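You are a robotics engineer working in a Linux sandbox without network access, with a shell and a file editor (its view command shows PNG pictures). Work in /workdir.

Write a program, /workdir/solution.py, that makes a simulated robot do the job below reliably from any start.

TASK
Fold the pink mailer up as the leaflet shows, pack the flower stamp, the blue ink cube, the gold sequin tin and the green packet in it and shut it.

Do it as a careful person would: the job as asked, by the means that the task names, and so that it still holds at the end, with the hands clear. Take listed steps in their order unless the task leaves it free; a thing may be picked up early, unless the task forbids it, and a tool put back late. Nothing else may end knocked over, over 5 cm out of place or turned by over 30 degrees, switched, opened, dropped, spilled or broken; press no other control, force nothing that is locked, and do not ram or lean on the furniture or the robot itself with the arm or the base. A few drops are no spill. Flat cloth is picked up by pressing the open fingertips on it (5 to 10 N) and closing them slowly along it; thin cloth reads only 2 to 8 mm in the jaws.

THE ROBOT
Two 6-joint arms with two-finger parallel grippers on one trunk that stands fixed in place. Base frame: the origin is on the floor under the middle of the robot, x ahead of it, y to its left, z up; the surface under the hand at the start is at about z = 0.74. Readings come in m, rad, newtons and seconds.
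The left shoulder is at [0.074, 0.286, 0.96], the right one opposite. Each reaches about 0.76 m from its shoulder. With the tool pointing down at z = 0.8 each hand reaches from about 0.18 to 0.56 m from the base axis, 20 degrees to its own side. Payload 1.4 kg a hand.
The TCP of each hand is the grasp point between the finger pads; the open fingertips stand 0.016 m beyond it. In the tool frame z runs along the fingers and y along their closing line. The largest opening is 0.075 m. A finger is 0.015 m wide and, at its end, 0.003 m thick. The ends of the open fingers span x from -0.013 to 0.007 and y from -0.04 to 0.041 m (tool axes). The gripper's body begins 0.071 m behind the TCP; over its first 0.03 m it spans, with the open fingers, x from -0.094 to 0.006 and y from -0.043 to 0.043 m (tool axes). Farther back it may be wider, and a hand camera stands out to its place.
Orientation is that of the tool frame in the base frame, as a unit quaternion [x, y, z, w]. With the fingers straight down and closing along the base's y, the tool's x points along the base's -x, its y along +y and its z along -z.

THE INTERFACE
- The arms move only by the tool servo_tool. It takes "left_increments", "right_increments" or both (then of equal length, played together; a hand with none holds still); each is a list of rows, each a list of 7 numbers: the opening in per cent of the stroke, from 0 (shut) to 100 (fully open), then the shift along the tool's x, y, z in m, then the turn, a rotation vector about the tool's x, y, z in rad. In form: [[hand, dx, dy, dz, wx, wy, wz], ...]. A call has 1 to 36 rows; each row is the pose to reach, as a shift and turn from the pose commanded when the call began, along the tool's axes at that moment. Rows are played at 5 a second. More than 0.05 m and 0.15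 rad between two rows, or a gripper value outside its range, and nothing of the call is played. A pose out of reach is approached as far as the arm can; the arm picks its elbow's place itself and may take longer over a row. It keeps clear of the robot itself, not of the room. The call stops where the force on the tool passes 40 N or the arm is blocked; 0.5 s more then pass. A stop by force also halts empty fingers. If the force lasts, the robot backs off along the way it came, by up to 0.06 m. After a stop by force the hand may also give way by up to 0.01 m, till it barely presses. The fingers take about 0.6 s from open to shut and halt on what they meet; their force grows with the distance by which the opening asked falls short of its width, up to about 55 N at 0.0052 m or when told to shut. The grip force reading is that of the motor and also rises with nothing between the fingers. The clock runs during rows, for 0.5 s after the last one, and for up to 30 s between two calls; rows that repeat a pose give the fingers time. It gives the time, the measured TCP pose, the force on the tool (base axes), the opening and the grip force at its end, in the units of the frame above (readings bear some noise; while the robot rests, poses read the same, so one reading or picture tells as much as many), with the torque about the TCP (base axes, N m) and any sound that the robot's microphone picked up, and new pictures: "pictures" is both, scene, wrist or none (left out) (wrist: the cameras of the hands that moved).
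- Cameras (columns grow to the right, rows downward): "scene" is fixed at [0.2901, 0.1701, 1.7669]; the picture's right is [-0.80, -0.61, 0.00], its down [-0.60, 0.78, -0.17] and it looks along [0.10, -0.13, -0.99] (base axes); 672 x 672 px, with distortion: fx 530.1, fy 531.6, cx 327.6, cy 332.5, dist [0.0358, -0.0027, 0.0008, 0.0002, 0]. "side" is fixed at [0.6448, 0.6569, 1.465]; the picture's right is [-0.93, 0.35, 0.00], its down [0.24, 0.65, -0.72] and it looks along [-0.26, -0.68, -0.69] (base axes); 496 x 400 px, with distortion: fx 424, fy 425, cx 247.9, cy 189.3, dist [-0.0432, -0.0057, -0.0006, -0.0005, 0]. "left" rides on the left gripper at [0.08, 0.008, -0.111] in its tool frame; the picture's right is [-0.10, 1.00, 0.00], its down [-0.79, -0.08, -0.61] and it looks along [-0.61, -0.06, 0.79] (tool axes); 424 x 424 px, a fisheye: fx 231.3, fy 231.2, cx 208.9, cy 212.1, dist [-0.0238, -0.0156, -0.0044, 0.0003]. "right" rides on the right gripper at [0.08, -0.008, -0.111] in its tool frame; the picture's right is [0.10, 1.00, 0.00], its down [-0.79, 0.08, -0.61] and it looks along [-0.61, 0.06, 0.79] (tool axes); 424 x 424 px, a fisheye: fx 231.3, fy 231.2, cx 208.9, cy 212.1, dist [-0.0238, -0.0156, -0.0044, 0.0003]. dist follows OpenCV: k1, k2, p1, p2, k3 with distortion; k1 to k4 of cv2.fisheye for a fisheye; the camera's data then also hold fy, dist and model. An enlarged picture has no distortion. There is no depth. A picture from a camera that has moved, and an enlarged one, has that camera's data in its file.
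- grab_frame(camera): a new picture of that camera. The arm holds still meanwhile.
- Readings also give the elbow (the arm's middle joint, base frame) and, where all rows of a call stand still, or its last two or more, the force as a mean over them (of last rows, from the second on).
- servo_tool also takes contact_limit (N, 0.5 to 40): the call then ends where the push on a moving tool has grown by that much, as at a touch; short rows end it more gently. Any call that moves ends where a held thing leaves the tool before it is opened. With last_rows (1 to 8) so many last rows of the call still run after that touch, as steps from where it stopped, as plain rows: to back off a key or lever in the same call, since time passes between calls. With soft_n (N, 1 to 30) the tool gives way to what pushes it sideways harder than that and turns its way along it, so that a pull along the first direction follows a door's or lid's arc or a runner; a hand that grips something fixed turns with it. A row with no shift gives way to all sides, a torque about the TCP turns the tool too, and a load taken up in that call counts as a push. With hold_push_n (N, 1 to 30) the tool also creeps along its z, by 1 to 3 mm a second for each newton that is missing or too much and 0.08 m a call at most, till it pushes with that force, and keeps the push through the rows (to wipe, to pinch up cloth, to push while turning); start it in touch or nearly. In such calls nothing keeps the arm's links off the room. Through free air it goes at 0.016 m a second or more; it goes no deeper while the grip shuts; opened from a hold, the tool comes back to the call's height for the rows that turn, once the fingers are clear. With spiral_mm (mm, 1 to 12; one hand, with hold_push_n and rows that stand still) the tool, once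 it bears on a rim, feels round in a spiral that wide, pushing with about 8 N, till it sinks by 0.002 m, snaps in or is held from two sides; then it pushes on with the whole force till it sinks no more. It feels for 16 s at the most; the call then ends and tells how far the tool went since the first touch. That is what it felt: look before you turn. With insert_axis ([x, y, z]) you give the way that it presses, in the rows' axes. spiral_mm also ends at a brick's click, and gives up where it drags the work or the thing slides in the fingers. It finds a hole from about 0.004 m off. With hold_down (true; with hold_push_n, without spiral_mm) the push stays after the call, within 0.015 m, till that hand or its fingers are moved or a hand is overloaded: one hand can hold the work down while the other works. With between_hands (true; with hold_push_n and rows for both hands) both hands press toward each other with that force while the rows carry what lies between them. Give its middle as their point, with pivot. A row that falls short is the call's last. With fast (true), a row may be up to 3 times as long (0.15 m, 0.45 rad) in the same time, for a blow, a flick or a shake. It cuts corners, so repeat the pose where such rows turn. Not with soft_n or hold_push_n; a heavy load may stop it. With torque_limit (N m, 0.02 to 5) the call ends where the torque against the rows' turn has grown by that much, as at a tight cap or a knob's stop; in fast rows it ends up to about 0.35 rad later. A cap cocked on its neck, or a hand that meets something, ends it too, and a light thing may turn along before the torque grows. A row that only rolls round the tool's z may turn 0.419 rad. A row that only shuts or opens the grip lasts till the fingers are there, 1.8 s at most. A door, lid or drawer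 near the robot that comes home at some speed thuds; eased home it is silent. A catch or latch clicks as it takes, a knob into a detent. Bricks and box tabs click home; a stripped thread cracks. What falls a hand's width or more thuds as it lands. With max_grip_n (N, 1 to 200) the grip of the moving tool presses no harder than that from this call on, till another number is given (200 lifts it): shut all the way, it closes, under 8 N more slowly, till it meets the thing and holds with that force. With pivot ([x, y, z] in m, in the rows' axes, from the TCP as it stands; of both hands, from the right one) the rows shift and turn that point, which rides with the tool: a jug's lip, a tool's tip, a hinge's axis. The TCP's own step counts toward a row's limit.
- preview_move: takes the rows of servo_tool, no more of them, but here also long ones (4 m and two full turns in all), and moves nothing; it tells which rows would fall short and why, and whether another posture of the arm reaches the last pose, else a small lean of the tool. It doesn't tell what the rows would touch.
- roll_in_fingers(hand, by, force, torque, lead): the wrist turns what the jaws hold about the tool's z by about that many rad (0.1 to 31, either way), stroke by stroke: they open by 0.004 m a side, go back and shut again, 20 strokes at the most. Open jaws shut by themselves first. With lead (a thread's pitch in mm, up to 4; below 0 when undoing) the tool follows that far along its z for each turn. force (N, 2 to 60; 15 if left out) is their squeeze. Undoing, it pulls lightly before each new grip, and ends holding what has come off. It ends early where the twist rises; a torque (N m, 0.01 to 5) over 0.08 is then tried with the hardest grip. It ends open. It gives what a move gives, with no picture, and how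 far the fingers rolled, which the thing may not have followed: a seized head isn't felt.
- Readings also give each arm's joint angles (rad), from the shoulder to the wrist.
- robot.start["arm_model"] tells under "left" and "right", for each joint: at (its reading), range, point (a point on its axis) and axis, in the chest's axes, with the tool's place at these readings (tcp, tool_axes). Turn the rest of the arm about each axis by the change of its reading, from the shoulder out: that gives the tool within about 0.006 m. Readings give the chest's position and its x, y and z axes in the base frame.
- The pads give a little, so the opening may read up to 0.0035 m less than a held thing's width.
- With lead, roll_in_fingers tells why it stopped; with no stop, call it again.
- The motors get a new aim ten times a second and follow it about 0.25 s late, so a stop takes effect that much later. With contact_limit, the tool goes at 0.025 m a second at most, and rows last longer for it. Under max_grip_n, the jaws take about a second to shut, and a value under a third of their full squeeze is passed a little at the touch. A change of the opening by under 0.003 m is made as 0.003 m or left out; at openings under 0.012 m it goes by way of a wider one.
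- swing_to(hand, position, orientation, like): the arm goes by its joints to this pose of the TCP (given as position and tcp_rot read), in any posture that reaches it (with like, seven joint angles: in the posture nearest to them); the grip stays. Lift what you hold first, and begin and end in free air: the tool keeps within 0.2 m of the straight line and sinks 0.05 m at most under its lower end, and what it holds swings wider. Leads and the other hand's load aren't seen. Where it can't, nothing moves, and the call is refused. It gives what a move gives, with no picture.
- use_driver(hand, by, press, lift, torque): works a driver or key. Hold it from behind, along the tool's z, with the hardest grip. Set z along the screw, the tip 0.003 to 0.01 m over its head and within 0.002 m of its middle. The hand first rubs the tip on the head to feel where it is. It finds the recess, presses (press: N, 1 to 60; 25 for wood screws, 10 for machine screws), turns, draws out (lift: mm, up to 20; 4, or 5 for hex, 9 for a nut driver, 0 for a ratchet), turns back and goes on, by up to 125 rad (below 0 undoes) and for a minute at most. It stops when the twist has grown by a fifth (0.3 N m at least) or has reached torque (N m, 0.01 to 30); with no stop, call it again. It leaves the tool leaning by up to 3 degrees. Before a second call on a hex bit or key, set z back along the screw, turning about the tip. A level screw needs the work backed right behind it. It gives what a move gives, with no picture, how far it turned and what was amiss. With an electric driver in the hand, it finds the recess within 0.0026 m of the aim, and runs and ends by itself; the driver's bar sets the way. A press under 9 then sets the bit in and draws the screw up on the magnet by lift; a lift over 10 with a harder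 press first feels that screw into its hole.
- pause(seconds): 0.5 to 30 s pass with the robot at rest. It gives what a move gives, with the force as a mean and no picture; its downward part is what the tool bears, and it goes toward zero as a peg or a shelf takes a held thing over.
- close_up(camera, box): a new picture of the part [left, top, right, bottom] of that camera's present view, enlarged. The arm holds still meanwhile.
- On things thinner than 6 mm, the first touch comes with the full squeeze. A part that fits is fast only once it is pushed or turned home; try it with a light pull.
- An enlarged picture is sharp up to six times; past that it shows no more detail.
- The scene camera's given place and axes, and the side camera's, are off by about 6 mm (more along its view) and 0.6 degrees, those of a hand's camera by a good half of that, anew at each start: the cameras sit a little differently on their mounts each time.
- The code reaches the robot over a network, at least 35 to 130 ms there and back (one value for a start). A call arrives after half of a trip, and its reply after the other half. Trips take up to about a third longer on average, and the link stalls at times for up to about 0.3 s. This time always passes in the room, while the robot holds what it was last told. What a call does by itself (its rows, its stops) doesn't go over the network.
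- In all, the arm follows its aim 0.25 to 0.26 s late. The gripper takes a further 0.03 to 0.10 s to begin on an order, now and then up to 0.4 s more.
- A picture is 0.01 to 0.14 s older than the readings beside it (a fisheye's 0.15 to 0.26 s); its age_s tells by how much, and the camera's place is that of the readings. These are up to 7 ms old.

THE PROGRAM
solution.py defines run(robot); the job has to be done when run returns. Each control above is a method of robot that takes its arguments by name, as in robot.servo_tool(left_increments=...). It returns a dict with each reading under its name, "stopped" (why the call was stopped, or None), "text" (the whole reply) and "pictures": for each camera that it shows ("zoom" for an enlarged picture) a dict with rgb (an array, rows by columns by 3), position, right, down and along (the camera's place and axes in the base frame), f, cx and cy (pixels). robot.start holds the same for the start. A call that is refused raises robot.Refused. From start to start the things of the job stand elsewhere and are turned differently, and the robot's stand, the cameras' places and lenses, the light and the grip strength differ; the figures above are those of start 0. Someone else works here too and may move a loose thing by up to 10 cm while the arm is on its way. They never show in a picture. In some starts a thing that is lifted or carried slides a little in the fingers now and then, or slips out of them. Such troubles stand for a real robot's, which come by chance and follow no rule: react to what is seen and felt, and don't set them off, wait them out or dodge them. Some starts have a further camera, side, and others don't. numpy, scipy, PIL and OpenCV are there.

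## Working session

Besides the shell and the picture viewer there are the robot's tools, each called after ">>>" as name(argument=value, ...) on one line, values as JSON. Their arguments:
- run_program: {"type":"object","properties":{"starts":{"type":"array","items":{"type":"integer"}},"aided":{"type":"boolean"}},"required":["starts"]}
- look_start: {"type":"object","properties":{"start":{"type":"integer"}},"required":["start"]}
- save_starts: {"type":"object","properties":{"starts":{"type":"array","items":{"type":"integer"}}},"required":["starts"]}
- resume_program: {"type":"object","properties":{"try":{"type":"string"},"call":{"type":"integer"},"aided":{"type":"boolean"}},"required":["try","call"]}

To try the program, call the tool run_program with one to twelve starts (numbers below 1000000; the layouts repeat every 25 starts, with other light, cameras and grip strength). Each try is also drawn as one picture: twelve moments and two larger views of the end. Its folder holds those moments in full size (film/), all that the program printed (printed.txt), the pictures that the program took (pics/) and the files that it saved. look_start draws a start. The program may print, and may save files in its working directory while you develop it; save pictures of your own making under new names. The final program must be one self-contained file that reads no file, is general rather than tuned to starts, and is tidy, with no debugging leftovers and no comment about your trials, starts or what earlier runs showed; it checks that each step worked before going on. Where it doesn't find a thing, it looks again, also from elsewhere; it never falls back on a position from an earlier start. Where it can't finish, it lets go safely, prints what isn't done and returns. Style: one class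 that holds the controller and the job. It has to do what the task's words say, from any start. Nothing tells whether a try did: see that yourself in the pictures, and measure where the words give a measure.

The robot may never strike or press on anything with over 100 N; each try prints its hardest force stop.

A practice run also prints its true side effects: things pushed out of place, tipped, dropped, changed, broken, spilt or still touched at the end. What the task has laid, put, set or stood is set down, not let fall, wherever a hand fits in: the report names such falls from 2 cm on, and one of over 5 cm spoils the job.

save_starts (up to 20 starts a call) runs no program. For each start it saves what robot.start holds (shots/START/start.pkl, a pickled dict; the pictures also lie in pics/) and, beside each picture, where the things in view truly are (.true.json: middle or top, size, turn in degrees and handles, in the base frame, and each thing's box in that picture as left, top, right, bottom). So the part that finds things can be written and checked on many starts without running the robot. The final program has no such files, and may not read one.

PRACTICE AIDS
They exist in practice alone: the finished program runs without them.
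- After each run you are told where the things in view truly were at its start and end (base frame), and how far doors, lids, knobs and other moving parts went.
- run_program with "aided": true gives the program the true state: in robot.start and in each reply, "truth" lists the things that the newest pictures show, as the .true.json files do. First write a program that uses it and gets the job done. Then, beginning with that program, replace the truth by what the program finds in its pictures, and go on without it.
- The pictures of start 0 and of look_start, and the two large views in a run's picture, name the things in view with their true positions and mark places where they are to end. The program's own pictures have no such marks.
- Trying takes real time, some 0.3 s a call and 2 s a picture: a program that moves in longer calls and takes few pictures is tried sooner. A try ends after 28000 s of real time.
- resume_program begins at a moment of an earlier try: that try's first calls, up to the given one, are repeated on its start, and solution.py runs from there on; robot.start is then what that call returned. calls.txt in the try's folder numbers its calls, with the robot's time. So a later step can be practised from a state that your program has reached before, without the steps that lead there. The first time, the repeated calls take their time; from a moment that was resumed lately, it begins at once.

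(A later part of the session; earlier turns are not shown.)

```bash
cd /workdir; ls; ls dev; cat mk.sh; wc -l dev/*.py; cat dev/lib.py
```

```text
dev
last.sh
mk.sh
mo.py
pics
runs
shots
solution.py
start0
v
dry.py
e1.py
e10.py
e11.py
e12.py
e13.py
e14.py
e15.py
e16.py
e17.py
e18.py
e19.py
e2.py
e20.py
e21.py
e22.py
e23.py
e24.py
e25.py
e26.py
e27.py
e3.py
e4.py
e5.py
e6.py
e7.py
e8.py
e9.py
est.py
help.py
kin.py
lib.py
model.py
prim.py
probe.py
util.py
#!/bin/bash
cd /workdir; cat dev/lib.py dev/model.py dev/kin.py dev/est.py "$@" > /workdir/solution.py
   23 dev/dry.py
   14 dev/e1.py
   17 dev/e10.py
   15 dev/e11.py
   18 dev/e12.py
   16 dev/e13.py
   13 dev/e14.py
   15 dev/e15.py
   12 dev/e16.py
   10 dev/e17.py
   15 dev/e18.py
   25 dev/e19.py
   16 dev/e2.py
   23 dev/e20.py
   22 dev/e21.py
    7 dev/e22.py
    5 dev/e23.py
   15 dev/e24.py
   23 dev/e25.py
   16 dev/e26.py
   24 dev/e27.py
   16 dev/e3.py
   17 dev/e4.py
   17 dev/e5.py
    5 dev/e6.py
   16 dev/e7.py
   10 dev/e8.py
   16 dev/e9.py
  187 dev/est.py
   46 dev/help.py
   23 dev/kin.py
   89 dev/lib.py
   84 dev/model.py
   98 dev/prim.py
   15 dev/probe.py
   12 dev/util.py
  995 total
import numpy as np, cv2, pickle, os, json, time
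from scipy.spatial.transform import Rotation as Rot, Slerp
np.set_printoptions(precision=4, suppress=True, linewidth=170)
DOWN=np.diag([-1.,1.,-1.])
def Rx(a): return Rot.from_euler('x',a,degrees=True).as_matrix()
def Ry(a): return Rot.from_euler('y',a,degrees=True).as_matrix()
def Rz(a): return Rot.from_euler('z',a,degrees=True).as_matrix()
def A(*a): return np.array(a,float)
def project(pic,P):
    P=np.asarray(P,float).reshape(-1,3)-pic['position']
    x,y,z=P@np.asarray(pic['right']),P@np.asarray(pic['down']),P@np.asarray(pic['along'])
    fy=pic.get('fy',pic['f']); d=pic.get('dist')
    if pic.get('model')=='fisheye':
        r=np.hypot(x,y)+1e-12; t=np.minimum(np.arctan2(r,z),1.35); t2=t*t
        s=t*(1+t2*(d[0]+t2*(d[1]+t2*(d[2]+t2*d[3]))))/r; x,y=x*s,y*s
    else:
        z=np.maximum(z,.005); x,y=x/z,y/z
        if d is not None:
            r2=x*x+y*y; k=1+r2*(d[0]+r2*(d[1]+r2*d[4]))
            x,y=x*k+2*d[2]*x*y+d[3]*(r2+2*x*x), y*k+d[2]*(r2+2*y*y)+2*d[3]*x*y
    return np.c_[pic['f']*x+pic['cx'],fy*y+pic['cy']]
class Dev:
    def __init__(s,robot,state=None):
        s.robot=robot; s.r=dict(robot.start); s.n=0; s.pics=dict(robot.start.get('pictures',{})); s.truth={}
        s.cmd={h:s.pose(h) for h in('left','right')}; s.grip={'left':100.,'right':100.}; s.mem={}
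        s.note(robot.start)
        if state:
            with open(f'/workdir/runs/{state[0]}/states.pkl','rb') as f:
                while True:
                    try: t=pickle.load(f)
                    except EOFError: break
                    if t['n']==state[1]: st=t
            s.st=st
            s.cmd,s.grip,s.n,s.mem=st['cmd'],st['grip'],st['n'],st['mem']
            s.r={**st['r'],**s.r}; s.pics={**st['pics'],**s.pics}; s.truth={**st['truth'],**s.truth}
    def note(s,r):
        s.r.update({k:v for k,v in r.items() if k not in('pictures','truth')})
        for k,p in r.get('pictures',{}).items(): s.pics[k]=p
        for t in r.get('truth',[]) or []: s.truth[t['name']]=dict(t,n=s.n)
    def call(s,name,**kw):
        r=getattr(s.robot,name)(**kw); s.n+=1; s.note(r); s.last=r
        return r
    def save(s):
        with open('states.pkl','ab') as f: pickle.dump(dict(cmd=s.cmd,grip=s.grip,n=s.n,mem=s.mem,r=s.r,truth=s.truth,x=s.e.x,P=s.e.P,pics={k:{a:b for a,b in p.items() if a!='rgb'} for k,p in s.pics.items()}),f)
    def pose(s,h): return np.array(s.r[h+'_position'],float),Rot.from_quat(s.r[h+'_tcp_rot']).as_matrix()
    def F(s,h): return np.array(s.r[h+'_contact_force'])
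    def dense(s,h,way,step,turn):
        p,R=s.cmd[h]; g=s.grip[h]; out=[]
        for w in way:
            p1=p if w[0] is None else np.asarray(w[0],float); R1=R if len(w)<2 or w[1] is None else w[1]; g1=g if len(w)<3 or w[2] is None else w[2]
            rv=Rot.from_matrix(R.T@R1).as_rotvec()
            n=max(1,int(np.ceil(max(np.linalg.norm(p1-p)/step,np.linalg.norm(rv)/turn)-1e-6)))
            for i in range(1,n+1): out.append((p+(p1-p)*i/n,R@Rot.from_rotvec(rv*i/n).as_matrix(),g+(g1-g)*i/n))
            p,R,g=p1,R1,g1
        return out
    def move(s,left=None,right=None,step=.03,turn=.12,pictures=None,quiet=False,**kw):
        ways={h:s.dense(h,w,step,turn) for h,w in(('left',left),('right',right)) if w}
        n=max(len(w) for w in ways.values())
        for w in ways.values(): w+= [w[-1]]*(n-len(w))
        for i in range(0,n,36):
            args={}
            for h,w in ways.items():
                p0,R0=s.cmd[h]
                args[h+'_increments']=[[float(np.clip(g,0,100)),*map(float,R0.T@(p-p0)),*map(float,Rot.from_matrix(R0.T@R).as_rotvec())] for p,R,g in w[i:i+36]]
            if pictures and i+36>=n: args['pictures']=pictures
            r=s.call('servo_tool',**args,**kw)
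            for h,w in ways.items():
                p,R,g=w[i:i+36][-1]; s.cmd[h]=(p,R); s.grip[h]=g
                if r['stopped']: s.cmd[h]=s.pose(h)
            if r['stopped']: print('STOPPED',r['stopped']); break
        if not quiet:
            for h in ways: s.show(h)
        return r
    def show(s,h):
        p,R=s.pose(h); pc,Rc=s.cmd[h]
        print(f'#{s.n} t={s.r["t"]} {h} p={p} err={np.round((p-pc)*1000,1)} rot={np.round(np.degrees(Rot.from_matrix(R@Rc.T).as_rotvec()),1)} F={s.F(h)} gap={s.r[h+"_finger_gap"]} gf={s.r[h+"_grasp_force"]} q={np.round(np.delete(s.r[h+"_joint angles"],2),2)}')
    def zoom(s,cam,P,half):
        pic=s.pics[cam]; uv=project(pic,P)[0]
        d=np.linalg.norm(np.asarray(P)-pic['position']); k=half*pic['f']/d
        W,H={'scene':(672,672),'side':(496,400)}.get(cam,(424,424))
        u=np.clip(uv[0],k,W-k); v=np.clip(uv[1],k*H/W,H-k*H/W)
        r=s.call('close_up',camera=cam,box=[int(u-k),int(v-k*H/W),int(u+k),int(v+k*H/W)])
        return r['pictures']['zoom']
    def angles(s,only=None):
        t={n:s.truth.get('pink mailer '+k) for n,k in TRUE.items()}; m=s.truth['pink mailer']
        print('   ang:',' '.join(f"{n}={v['now']:.1f}{'' if v['n']==s.n else '*'}" for n,v in t.items() if v and (n in only.split() if only else abs(v['now'])>.4)),'|',m['centre'],m['yaw']+90,m['tilt'])
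    def tang(s): return {n:s.truth['pink mailer '+k]['now'] for n,k in TRUE.items() if 'pink mailer '+k in s.truth}
    def box(s):
        m=s.truth['pink mailer']; return A(*m['centre'][:2],.74),Rz(m['yaw']+90)
```

```bash
cd /workdir; cat dev/model.py dev/kin.py dev/est.py
```

```text
def _mir(pts): return [(x,-y) for x,y in pts][::-1]
def _panels():
    ear=[(64.3,94.8),(122,94.8),(120,127),(106,152),(68,152),(64.3,148)]
    notch=[(-124.3+11*np.cos(a),11*np.sin(a)) for a in np.radians([90,60,30,0,-30,-60,-90])]
    corner=[(277.5+22*np.sin(a),60.2+22*np.cos(a)) for a in np.radians([90,67.5,45,22.5,0])]
    P={'base':(None,None,None,[(-61.5,-98.2),(61.5,-98.2),(61.5,98.2),(-61.5,98.2)]),
       'front':('base',(-61.5,0),(0,1),[(-61.5,-94.8),(-61.5,94.8),(-124.3,94.8)]+notch+[(-124.3,-94.8)]),
       'back':('base',(61.5,0),(0,-1),[(61.5,94.8),(61.5,-94.8),(124.7,-94.8),(124.7,94.8)]),
       'lid':('back',(124.7,0),(0,-1),[(124.7,87.4),(124.7,-87.4),(243.8,-87.4),(243.8,87.4)]),
       'tuck':('lid',(243.8,0),(0,-1),[(243.8,82.2),(243.8,-82.2)]+_mir(corner)+corner)}
    side={'fear':('front',94.8,[(-122,94.8),(-64.3,94.8),(-64.3,148),(-68,152),(-106,152),(-120,127)]),
          'bear':('back',94.8,ear),
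          'outer':('base',98.2,[(-61.5,98.2),(61.5,98.2),(62.8,105),(62.8,161.3),(-62.8,161.3),(-62.8,105)]),
          'top':('outer',161.3,[(-58.7,161.3),(58.7,161.3),(58.4,168.1),(-58.4,168.1)]),
          'inner':('top',168.1,[(-58.4,168.1),(58.4,168.1),(55.8,228.5),(44.5,228.5),(42.5,231.5),(22.5,231.5),(20.5,228.5),(-20.5,228.5),(-22.5,231.5),(-42.5,231.5),(-44.5,228.5),(-55.8,228.5)]),
          'wing':('lid',87.4,[(127,87.4),(236,87.4),(217.5,140.5),(177,140.5),(163,132.5),(151,124),(139,112.5),(132,104),(128,96)])}
    for s,t in((1,'L'),(-1,'R')):
        for n,(par,y,pts) in side.items():
            if s<0: pts=[(x,-y_) for x,y_ in [pts[1],pts[0]]+pts[:1:-1]]
            P[n+t]=(par+t if par in side else par,(0,s*y),(s,0),pts)
    return {n:(par,h and A(*h,1.5)/1000,ax and A(*ax,0),np.c_[np.array(pts,float),np.full(len(pts),1.5)]/1000) for n,(par,h,ax,pts) in P.items()}
PANELS=_panels()
SLOTS=[np.array([(x-12.5,y-2.2,1.5),(x-12.5,y+2.2,1.5),(x+12.5,y+2.2,1.5),(x+12.5,y-2.2,1.5)])/1000 for x in(-32.5,32.5) for y in(-91.4,91.4)]
TRUE={'front':'front wall','back':'back wall','lid':'lid','tuck':'tuck flap'}
for t,w in(('L','left'),('R','right')):
    TRUE.update({'fear'+t:w+' front ear','bear'+t:w+' back ear','outer'+t:w+' outer wall','top'+t:w+' wall top','inner'+t:w+' inner wall','wing'+t:w+' lid wing'})
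def frames(ang):
    T={}
    for n,(par,h,ax,pts) in PANELS.items():
        if par is None: T[n]=(np.eye(3),np.zeros(3)); continue
        R=cv2.Rodrigues(ax*np.radians(ang.get(n,0.)))[0]; Rp,tp=T[par]
        T[n]=(Rp@R,Rp@(h-R@h)+tp)
    return T
def chroma(rgb):
    f=cv2.GaussianBlur(rgb.astype(np.float32),(0,0),.7)
    return (f[...,0]+f[...,2]-2*f[...,1])/(f.sum(2)+40)
def flat_edges(step=.004):
    pts,nor=[],[]
    loops=[p[3] for p in PANELS.values()]+SLOTS
    for poly in loops:
        for a,b in zip(poly,np.roll(poly,-1,0)):
            L=np.linalg.norm(b-a); k=int(L/step)
            for t in (np.arange(k)+.5)/max(k,1):
                pts.append(a+(b-a)*t); nor.append(np.cross((b-a)/L,A(0,0,1)))
    pts,nor=np.array(pts),np.array(nor)
    def inside(q): 
        f=lambda poly: cv2.pointPolygonTest((poly[:,:2]*1000).astype(np.float32),(float(q[0]*1000),float(q[1]*1000)),False)>=0
        return any(f(p[3]) for p in PANELS.values()) and not any(f(s) for s in SLOTS)
    keep=np.array([not inside(p+n*.0012) and not inside(p+n*.0036) for p,n in zip(pts,nor)])
    return pts[keep],nor[keep]
FE,FN=flat_edges()
def moved(pic,x):
    R=Rot.from_rotvec(x[3:6]).as_matrix()
    return dict(pic,position=pic['position']+x[:3],right=R@pic['right'],down=R@pic['down'],along=R@pic['along'])
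def fit_cam(pic,c,B,verbose=False):
    """camera pose correction from the flat blank at c,B"""
    ch=chroma(pic['rgb']); H,W=ch.shape; x=np.zeros(6)
    lum=cv2.GaussianBlur(pic['rgb'].astype(np.float32).sum(2),(0,0),.7)
    P=FE@B.T+c; N=FN@B.T
    for it,rad in enumerate([30,30,20,20,12,12,6,6,3,3,3]):
        cam=moved(pic,x); view=P-cam['position']
        Q=P+np.sign((view*N).sum(1))[:,None]*A(0,0,.0015)
        uv=project(cam,Q); t=project(cam,Q+np.cross(A(0,0,1),N)*.001)-uv; n=np.c_[t[:,1],-t[:,0]]; n/=np.linalg.norm(n,axis=1)[:,None]
        n*=np.sign(((project(cam,Q+N*.001)-uv)*n).sum(1))[:,None]
        s=np.arange(-rad-2,rad+2.01,.5); g=(uv[:,None]+s[None,:,None]*n[:,None]).astype(np.float32)
        v=cv2.remap(ch,g[...,0],g[...,1],cv2.INTER_LINEAR,borderValue=np.nan); l=cv2.remap(lum,g[...,0],g[...,1],cv2.INTER_LINEAR)
        d=np.nan_to_num(v[:,:-4]-v[:,4:]); s2=s[2:-2]; d[(l[:,4:]<.4*l[:,:-4])]=0
        j=np.clip((d*np.exp(-.5*(s2/rad/1.5)**2)).argmax(1),1,len(s2)-2); i=np.arange(len(j)); a,b,e=d[i,j-1],d[i,j],d[i,j+1]
        off=s2[j]+.5*np.clip(.5*(a-e)/np.minimum(a-2*b+e,-1e-9),-1,1); ok=(b>.05)&(view@cam['along']>.02)
        J=np.stack([((project(moved(pic,x+dx),Q)-uv)*n).sum(1)/1e-4 for dx in np.eye(6)*1e-4],1)
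        dx=np.zeros(6); pr=np.diag(1/A(.02,.02,.02,.08,.08,.08)**2)
        for _ in range(5):
            sg=max(.4,rad/4); w=ok/(1+((off-J@dx)/sg)**2)/sg**2
            dx=np.linalg.solve(J.T@(J*w[:,None])+pr,J.T@(w*off)-pr@x)
        x+=dx
    res=(off-J@dx)[ok]
    return x,ok.sum(),np.median(abs(res))
def draw(pic,c,B,ang={},k=2):
    im=cv2.resize(pic['rgb'],None,fx=k,fy=k,interpolation=cv2.INTER_CUBIC); T=frames(ang)
    for n,poly in [(n,p[3]) for n,p in PANELS.items()]+[('base',s) for s in SLOTS]:
        R,t=T[n]; q=np.concatenate([np.linspace(a,b,8) for a,b in zip(poly,np.roll(poly,-1,0))])
        uv=(project(pic,(q@R.T+t)@B.T+c)+.5)*k-.5
        cv2.polylines(im,[np.round(np.clip(uv,-5e3,5e3)*16).astype(np.int32)],True,(0,0,255),1,cv2.LINE_AA,4)
    return im
def rod(v): return cv2.Rodrigues(np.asarray(v,float))[0]
def rvec(R): return Rot.from_matrix(R).as_rotvec()
class Kin:
    def __init__(s,m,chest):
        k=[0,1,3,4,5,6]
        s.at=np.array(m['at'])[k]; s.lim=np.array(m['range'])[k]; s.pt=np.array(m['point'])[k]+chest; s.ax=np.array(m['axis'])[k]
        s.ax/=np.linalg.norm(s.ax,axis=1)[:,None]
        s.tcp=np.array(m['tcp'])+chest; s.R=Rot.from_matrix(np.array(m['tool_axes']).T).as_matrix()
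    def fk(s,q,full=False):
        R=np.eye(3); t=np.zeros(3); P=[]; X=[]
        for p,a,d in zip(s.pt,s.ax,q-s.at):
            P.append(R@p+t); X.append(R@a); r=rod(a*d); t=t+R@(p-r@p); R=R@r
        if full: return R@s.tcp+t,R@s.R,np.array(P),np.array(X)
        return R@s.tcp+t,R@s.R
    def ik(s,p,R,q,margin=.03,shift=0):
        q=np.array(q,float); lo,hi=s.lim[:,0]+margin,s.lim[:,1]-margin; lo[2]=.36; lo=lo+shift; hi=hi+shift
        for _ in range(40):
            p0,R0,P,X=s.fk(q,True); e=np.r_[p-p0,.2*cv2.Rodrigues(R@R0.T)[0].ravel()]
            if np.linalg.norm(e)<1e-4: break
            J=np.c_[np.cross(X,p0-P),.2*X].T
            dq=np.linalg.solve(J.T@J+1e-5*np.eye(6),J.T@e); q=np.clip(q+dq*min(1,.4/abs(dq).max()),lo,hi)
        return q,np.linalg.norm(e)
def qof(r,h): return np.delete(np.array(r[h+'_joint angles'],float),2)
TABLE=.74; STIFF=A(180,280,110,11.5,14,9)
NAMES=[n for n in PANELS if n!='base']
ARM={'left':0,'right':21}; SCENE=42; BOX=48; ANG={n:54+i for i,n in enumerate(NAMES)}; NX=54+len(NAMES)
CHAIN={}
for _n,_p in PANELS.items(): CHAIN[_n]=[] if _p[0] is None else CHAIN[_p[0]]+[_n]
def _outline(poly,step=.004):
    P,N=[],[]
    for a,b in zip(poly,np.roll(poly,-1,0)):
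        L=np.linalg.norm(b-a); k=max(1,int(round(L/step)))
        for t in (np.arange(k)+.5)/k: P.append(a+(b-a)*t); N.append(np.cross((b-a)/L,A(0,0,1)))
    return np.array(P),np.array(N)
RIM=[(n,*_outline(p[3])) for n,p in PANELS.items()]+[('base',*_outline(s)) for s in SLOTS]
def sample(img,g): return cv2.remap(img,g[...,0].astype(np.float32),g[...,1].astype(np.float32),cv2.INTER_LINEAR,borderValue=np.nan)
class Est:
    def __init__(s,start):
        s.kin={h:Kin(start['arm_model'][h],np.array(start['chest position'])) for h in ARM}
        d=np.radians(1); sd=np.r_[A(8,8,4)/1000,A(.3,.6,1)*d,A(1,1,2.5,2.5,2.5)*d,A(1,1.5,5,8)/1000,[.004]*3,[.3*d]*3]
        s.x=np.zeros(NX)
        for o in ARM.values(): s.x[o+11:o+15]=A(.5,1.8,8,12)/1000
        s.P=np.diag(np.r_[sd,sd,A(6,6,9)/1000,[.6*d]*3,.1,.1,1e-4,1e-4,1e-4,.3,[1e-3]*len(NAMES)]**2); s.x[BOX+2]=TABLE
    def load(s,h,q):
        p,R,P,X=s.kin[h].fk(q,True)
        ms=np.array([(P[1]+P[2])/2,(P[2]+P[3])/2,(P[3]+P[4])/2,P[4],p+R@A(-.044,0,-.09)]); m=A(1.5,1,.45,.4,.7)
        out=[]
        for j in range(1,5):
            v=m[j-1:]@(ms[j-1:]-P[j]); out.append(-9.81*(v[1]*X[j][0]-v[0]*X[j][1]))
        return np.array(out)
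    def dq(s,h,q,x=None,g=None):
        a=(s.x if x is None else x)[ARM[h]:]; d=np.r_[0,a[6:11]]; d[1:5]+=a[11:15]*(s.load(h,q) if g is None else g); return d
    def hand(s,h,q,x=None,g=None):
        a=(s.x if x is None else x)[ARM[h]:]; K=s.kin[h]; p,R=K.fk(q+s.dq(h,q,x,g)); Z=rod(a[3:6])
        return Z@(p-K.pt[0])+K.pt[0]+a[:3],Z@R
    def command(s,h,p,R,q):
        a=s.x[ARM[h]:]; K=s.kin[h]; Z=rod(a[3:6]); d=s.dq(h,q)
        qt,e=K.ik(Z.T@(p-K.pt[0]-a[:3])+K.pt[0],Z.T@R,q+d,shift=d)
        return qt-s.dq(h,qt-d),e
    def camera(s,pic,x=None):
        x=s.x if x is None else x; C=np.c_[pic['right'],pic['down'],pic['along']]
        if pic['cam'] not in ARM:
            return pic['position']+x[SCENE:SCENE+3],rod(x[SCENE+3:SCENE+6])@C
        h=pic['cam']; p0,R0=pic['read']; p,R=s.hand(h,pic['q'],x,pic['g']); a=x[ARM[h]:]
        return p+R@(R0.T@(pic['position']-p0)+a[15:18]),R@rod(a[18:21])@R0.T@C
    def placed(s,pic,x=None,extra=np.zeros(6)):
        p,C=s.camera(pic,x); C=rod(extra[3:])@C
        return dict(pic,position=p+extra[:3],right=C[:,0],down=C[:,1],along=C[:,2])
    def tag(s,pic,cam,r):
        pic=dict(pic,cam=cam)
        if cam in ARM: q=qof(r,cam); pic.update(q=q,read=s.kin[cam].fk(q),g=s.load(cam,q),pose=(np.array(r[cam+'_position']),Rot.from_quat(r[cam+'_tcp_rot']).as_matrix()),gap=r[cam+'_finger_gap'])
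        return pic
    def fingers(s,pic,radii=(30,30,20,12,8,5,4,4)):
        h=pic['cam']; o=ARM[h]+15; p0,R0=pic['pose']; C0=R0.T@np.c_[pic['right'],pic['down'],pic['along']]; t0=R0.T@(pic['position']-p0)
        L=[((6,0,16),(-4.9,0,16),4),((-4.9,0,16),(-16,0,4),8),((-16,0,4),(-26.6,0,-13),12),((6,2.9,16),(6,0,16),3),((6,7.66,-10.9),(6,2.9,16),12),((6,15.6,-30),(6,7.66,-10.9),12)]
        P=np.concatenate([A(*a)+np.outer(np.linspace(.15,.85,n),A(*b)-A(*a)) for a,b,n in L])/1000+A(0,pic['gap']/2,0); T=np.concatenate([np.tile(A(*b)-A(*a),(n,1)) for a,b,n in L])*1e-5
        sg=np.repeat([1,-1],len(P)); P=np.r_[P,P*A(1,-1,1)]; T=np.r_[T,T*A(1,-1,1)]
        lum=cv2.GaussianBlur(pic['rgb'].astype(np.float32).sum(2),(0,0),1.0); x=s.x.copy(); Lam=np.linalg.inv(s.P)
        def see(m,Q): C=rod(m[3:])@C0; return project(dict(pic,position=t0+m[:3],right=C[:,0],down=C[:,1],along=C[:,2]),Q)
        for rad in radii:
            m=x[o:o+6]; uv=see(m,P); t=see(m,P+T)-uv; n=np.c_[t[:,1],-t[:,0]]*-sg[:,None]; n/=np.linalg.norm(n,axis=1)[:,None]
            u=np.arange(-rad-2,rad+2.01,.25); l=sample(lum,uv[:,None]+u[None,:,None]*n[:,None]); d=np.nan_to_num(l[:,8:]-l[:,:-8]); off=u[4:-4][d.argmax(1)]; ok=d.max(1)>25
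            J=np.zeros((len(P),NX)); J[:,o:o+6]=np.stack([((see(m+e,P)-uv)*n).sum(1)/1e-5 for e in np.eye(6)*1e-5],1); dx=np.zeros(NX); sd=max(.7,rad/4)
            for _ in range(5):
                w=.5*ok/(1+((off-J@dx)/sd)**2)/sd**2; H=J.T@(J*w[:,None])+Lam; dx=np.linalg.solve(H,J.T@(w*off)-Lam@(x-s.x))
            x+=dx
        s.x=x; s.P=np.linalg.inv(H)
        return int((ok&(abs(off)<1)).sum()),len(P),np.round(x[o:o+6]*1000,1)
    def box(s,x=None):
        b=(s.x if x is None else x)[BOX:]; return b[:3].copy(),rod(A(b[3],b[4],0))@rod(A(0,0,b[5]))
    def angles(s,x=None): return {n:np.degrees((s.x if x is None else x)[i]) for n,i in ANG.items()}
    def world(s,x=None):
        c,B=s.box(x); return {n:(B@R,B@t+c) for n,(R,t) in frames(s.angles(x)).items()}
    def reset(s,i,mean,sd):
        s.P[i,:]=0; s.P[:,i]=0; s.P[i,i]=sd**2
        if mean is not None: s.x[i]=mean
    def bent(s,sd=5,**ang):
        for n,a in ang.items(): s.reset(ANG[n],None if a is None else np.radians(a),np.radians(sd))
    def shifted(s,m=.01,deg=4):
        for i,v in((0,m),(1,m),(5,np.radians(deg))): s.P[BOX+i,BOX+i]+=v*v
    def edges(s,cam,T):
        H,W=cam['rgb'].shape[:2]; mask=np.zeros((H,W),np.uint8); parts=[]
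        order=[0]+list(range(len(PANELS),len(RIM)))+list(range(1,len(PANELS)))
        for k in order:
            n,P,N=RIM[k]; R,t=T[n]; P=P@R.T+t; N=N@R.T; z=R[:,2]*.0015
            a,b=project(cam,P+z),project(cam,P-z); px=lambda u:np.round(np.clip(u,-3e3,3e3)*8).astype(np.int32)
            if k<len(PANELS):
                for u in(a,b): cv2.fillPoly(mask,[px(u)],255,cv2.LINE_8,3)
                cv2.fillPoly(mask,[px((a+b)/2)],255,cv2.LINE_8,3)
            else: cv2.fillPoly(mask,[px((a+b)/2)],0,cv2.LINE_8,3)
            m=(a+b)/2; t=project(cam,P+np.cross(R[:,2],N)*.001)-m; nn=np.c_[t[:,1],-t[:,0]]; nn/=np.linalg.norm(nn,axis=1)[:,None]+1e-9
            nn*=np.where(((project(cam,P+N*.001)-m)*nn).sum(1)<0,-1,1)[:,None]
            up=((a-b)*nn).sum(1)>0
            parts.append((np.where(up[:,None],P+z,P-z),np.where(up[:,None],a,b),nn,np.full(len(P),list(PANELS).index(n))))
        Q,uv,nn,who=map(np.concatenate,zip(*parts))
        v=Q-cam['position']; front=v@cam['along']>.45*np.linalg.norm(v,axis=1)
        m=sample(mask.astype(np.float32),uv[:,None]+A(1.8,2.8)[None,:,None]*nn[:,None])
        ok=front&(m.max(1)<128)
        return Q[ok],uv[ok],nn[ok],who[ok]
    def observe(s,pics,radii=(20,14,10,6,4,3,3)):
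        n=NX+6*len(pics); x0=np.r_[s.x,np.zeros(n-NX)]; x=x0.copy(); Lam=np.zeros((n,n)); Lam[:NX,:NX]=np.linalg.inv(s.P)
        maps=[]
        for k,pic in enumerate(pics):
            sd=np.repeat(A(.0006,.002) if pic['cam'] in ARM else A(.0002,.0003),3); i=np.arange(6)+NX+6*k; Lam[i,i]=1/sd**2
            maps.append((chroma(pic['rgb']),cv2.GaussianBlur(pic['rgb'].astype(np.float32).sum(2),(0,0),.7)))
        for rad in radii:
            T=s.world(x); c,B=s.box(x); Js,offs,info=[],[],[]
            for k,pic in enumerate(pics):
                e=NX+6*k; cam=s.placed(pic,x,x[e:e+6]); Q,uv,nn,who=s.edges(cam,T)
                if len(Q)<3: info.append((0,0)); continue
                u=np.arange(-rad-2,rad+2.01,.5); g=uv[:,None]+u[None,:,None]*nn[:,None]; v,l=sample(maps[k][0],g),sample(maps[k][1],g)
                d=np.nan_to_num(v[:,:-4]-v[:,4:]); u=u[2:-2]; d[l[:,4:]<.4*l[:,:-4]]=0
                j=np.clip((d*np.exp(-.5*(u/rad/1.5)**2)).argmax(1),1,len(u)-2); i=np.arange(len(j)); a,b,f=d[i,j-1],d[i,j],d[i,j+1]
                off=u[j]+.5*np.clip(.5*(a-f)/np.minimum(a-2*b+f,-1e-9),-1,1); ok=b>.05; info.append((len(Q),int((ok&(abs(off)<1.2)).sum())))
                Q,uv,nn,who,off=Q[ok],uv[ok],nn[ok],who[ok],off[ok]
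                G=np.stack([((project(cam,Q+dx)-uv)*nn).sum(1)/1e-4 for dx in np.eye(3)*1e-4],1)
                J=np.zeros((len(Q),n)); Jc=-np.c_[G,np.cross(Q-cam['position'],G)]; J[:,e:e+6]=Jc
                p0,C0=s.camera(pic,x); o=ARM.get(pic['cam'],SCENE)
                for i in range(o,o+(21 if o!=SCENE else 6)):
                    y=x.copy(); y[i]+=1e-5; p1,C1=s.camera(pic,y); D=C1@np.linalg.inv(C0)
                    J[:,i]=Jc@np.r_[p1-p0,D[2,1],D[0,2],D[1,0]]/1e-5
                J[:,BOX:BOX+6]=np.c_[G,np.cross(Q-c,G)]
                for nm,i in ANG.items():
                    m=np.isin(who,[a for a,b in enumerate(PANELS) if nm in CHAIN[b]]); R,t=T[nm]
                    J[m,i]=np.cross(Q[m]-(R@PANELS[nm][1]+t),G[m])@(R@PANELS[nm][2])
                Js.append(J); offs.append(off)
            if not Js: return info
            J,off=np.concatenate(Js),np.concatenate(offs); dx=np.zeros(n); sg=max(.6,rad/4)
            for _ in range(5):
                w=.3/(1+((off-J@dx)/sg)**2)/sg**2; Hs=J.T@(J*w[:,None])+Lam
                dx=np.linalg.solve(Hs,J.T@(w*off)-Lam@(x-x0))
            x+=dx
        s.x=x[:NX]; s.P=np.linalg.inv(Hs)[:NX,:NX]; s.extra=x[NX:]
        return info
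class Bot(Dev):
    def __init__(s,robot,state=None):
        Dev.__init__(s,robot,state)
        if not state: s.mem.update(start={k:robot.start[k] for k in('arm_model','chest position')},q={h:qof(s.r,h) for h in ARM})
        s.e=Est(s.mem['start']); s.q=s.mem['q']
        if state: s.e.x,s.e.P=s.st['x'],s.st['P']
        s.off=s.mem.setdefault('off',{h:A(0,0,.016) for h in ARM}); s.force=s.mem.setdefault('force',{h:np.zeros(3) for h in ARM})
    def pic(s,cam): return s.e.tag(s.pics[cam],cam,s.r)
    def tip(s,h):
        q=qof(s.r,h); p,R=s.e.hand(h,q); p0,R0=s.e.kin[h].fk(q); p1,R1=s.pose(h); D=R@R0.T; p,R=p+D@(p1-p0),D@R1
        return p+R@s.off[h],R
    def aim(s,h):
        p,R=s.e.hand(h,s.q[h]); return p+R@s.off[h],R
    def path(s,h,way,step,turn):
        p,R=s.aim(h); g=s.grip[h]; F=s.force[h]; out=[]
        for w in way:
            w=tuple(w)+(None,)*(4-len(w)); p1,R1,g1,F1=[a if b is None else b for a,b in zip((p,R,g,F),w)]
            rv=rvec(R.T@R1); n=max(1,int(np.ceil(max(np.linalg.norm(p1-p)/step,np.linalg.norm(rv)/turn,np.linalg.norm(F1-F)/4)-1e-6)))
            for t in np.arange(1,n+1)/n: out.append((p+(p1-p)*t,R@rod(rv*t),g+(g1-g)*t,F+(F1-F)*t))
            p,R,g,F=p1,R1,g1,F1
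        return out
    def go(s,left=None,right=None,step=.025,turn=.11,pictures=None,hold=0,**kw):
        """waypoints (tip, R, grip, force) in the true frame"""
        plan={}; s.save()
        for h,way in(('left',left),('right',right)):
            if not way: continue
            q=s.q[h]; plan[h]=[]; K=s.e.kin[h]
            for p,R,g,F in s.path(h,way,step,turn):
                q,e=s.e.command(h,p-R@s.off[h],R,q)
                if e>.002: raise RuntimeError(f'{h} unreachable {p} {e} {q}')
                p0,R0,P,X=K.fk(q,True); tau=np.cross(X,p0+R0@s.off[h]-P)@F
                plan[h].append((*K.fk(q+tau/STIFF),g))
            plan[h]+=[plan[h][-1]]*hold; s.q[h]=q; s.force[h]=F
        r=s.move(**plan,step=.05,turn=.149,pictures=pictures,quiet=True,**kw)
        for h in plan:
            if r['stopped'] or 'out of reach' in r['text']: s.cmd[h]=s.pose(h); s.q[h]=qof(s.r,h); s.force[h]=np.zeros(3); print('RESYNC',[l for l in r['text'].split('\n') if 'reach' in l])
            s.tell(h)
        for l in r['text'].split('\n'):
            if any(w in l for w in('sound','click','thud','heard')): print('   >>',l)
        return r
    def tell(s,h):
        c,B=s.e.box(); p,R=s.tip(h); a,Ra=s.aim(h)
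        print(f'#{s.n} t={s.r["t"]} {h[0]} tip={np.round((p-c)@B*1000,1)} err={np.round((p-a)@B*1000,1)} rot={np.degrees(np.linalg.norm(rvec(R@Ra.T))):.1f} F={np.round(s.F(h)@B,1)} gap={s.r[h+"_finger_gap"]*1000:.1f}')
    def at(s,x,y,z): c,B=s.e.box(); return c+B@A(x,y,z)/1000
    def ori(s,M): return s.e.box()[1]@M@DOWN
    def calib(s):
        c,B=s.box(); s.e.x[BOX:BOX+2]=c[:2]; s.e.x[BOX+5]=np.arctan2(B[1,0],B[0,0]); s.e.reset(BOX,None,.0004); s.e.reset(BOX+1,None,.0004); s.e.reset(BOX+5,None,.005)
        for k,(rx,ry,rz) in enumerate([(0,-10,0),(0,-35,60),(20,-20,-60),(-20,-30,0)]):
            w={}
            for h,sg in(('left',1),('right',-1)):
                p=s.at(30,sg*170,110); sh=s.e.kin[h].pt[0]; az=np.degrees(np.arctan2(*(p-sh)[1::-1]))
                w[h]=[(p,Rz(az)@Rx(-sg*(rx+10))@Ry(ry)@Rz(-sg*rz)@DOWN,100)]
            s.go(**w,pictures='wrist' if k else 'both',hold=1,step=.04,turn=.14)
            if k==0:
                for h in ARM: print(s.e.fingers(s.e.tag(s.call('close_up',camera=h,box=[120,140,300,320])['pictures']['zoom'],h,s.r)))
            print(s.e.observe([s.pic(h) for h in list(ARM)+([] if k else ['scene'])],(30,30,20,14,10,6,4,3,3)),np.round(s.e.extra*1000,1))
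```

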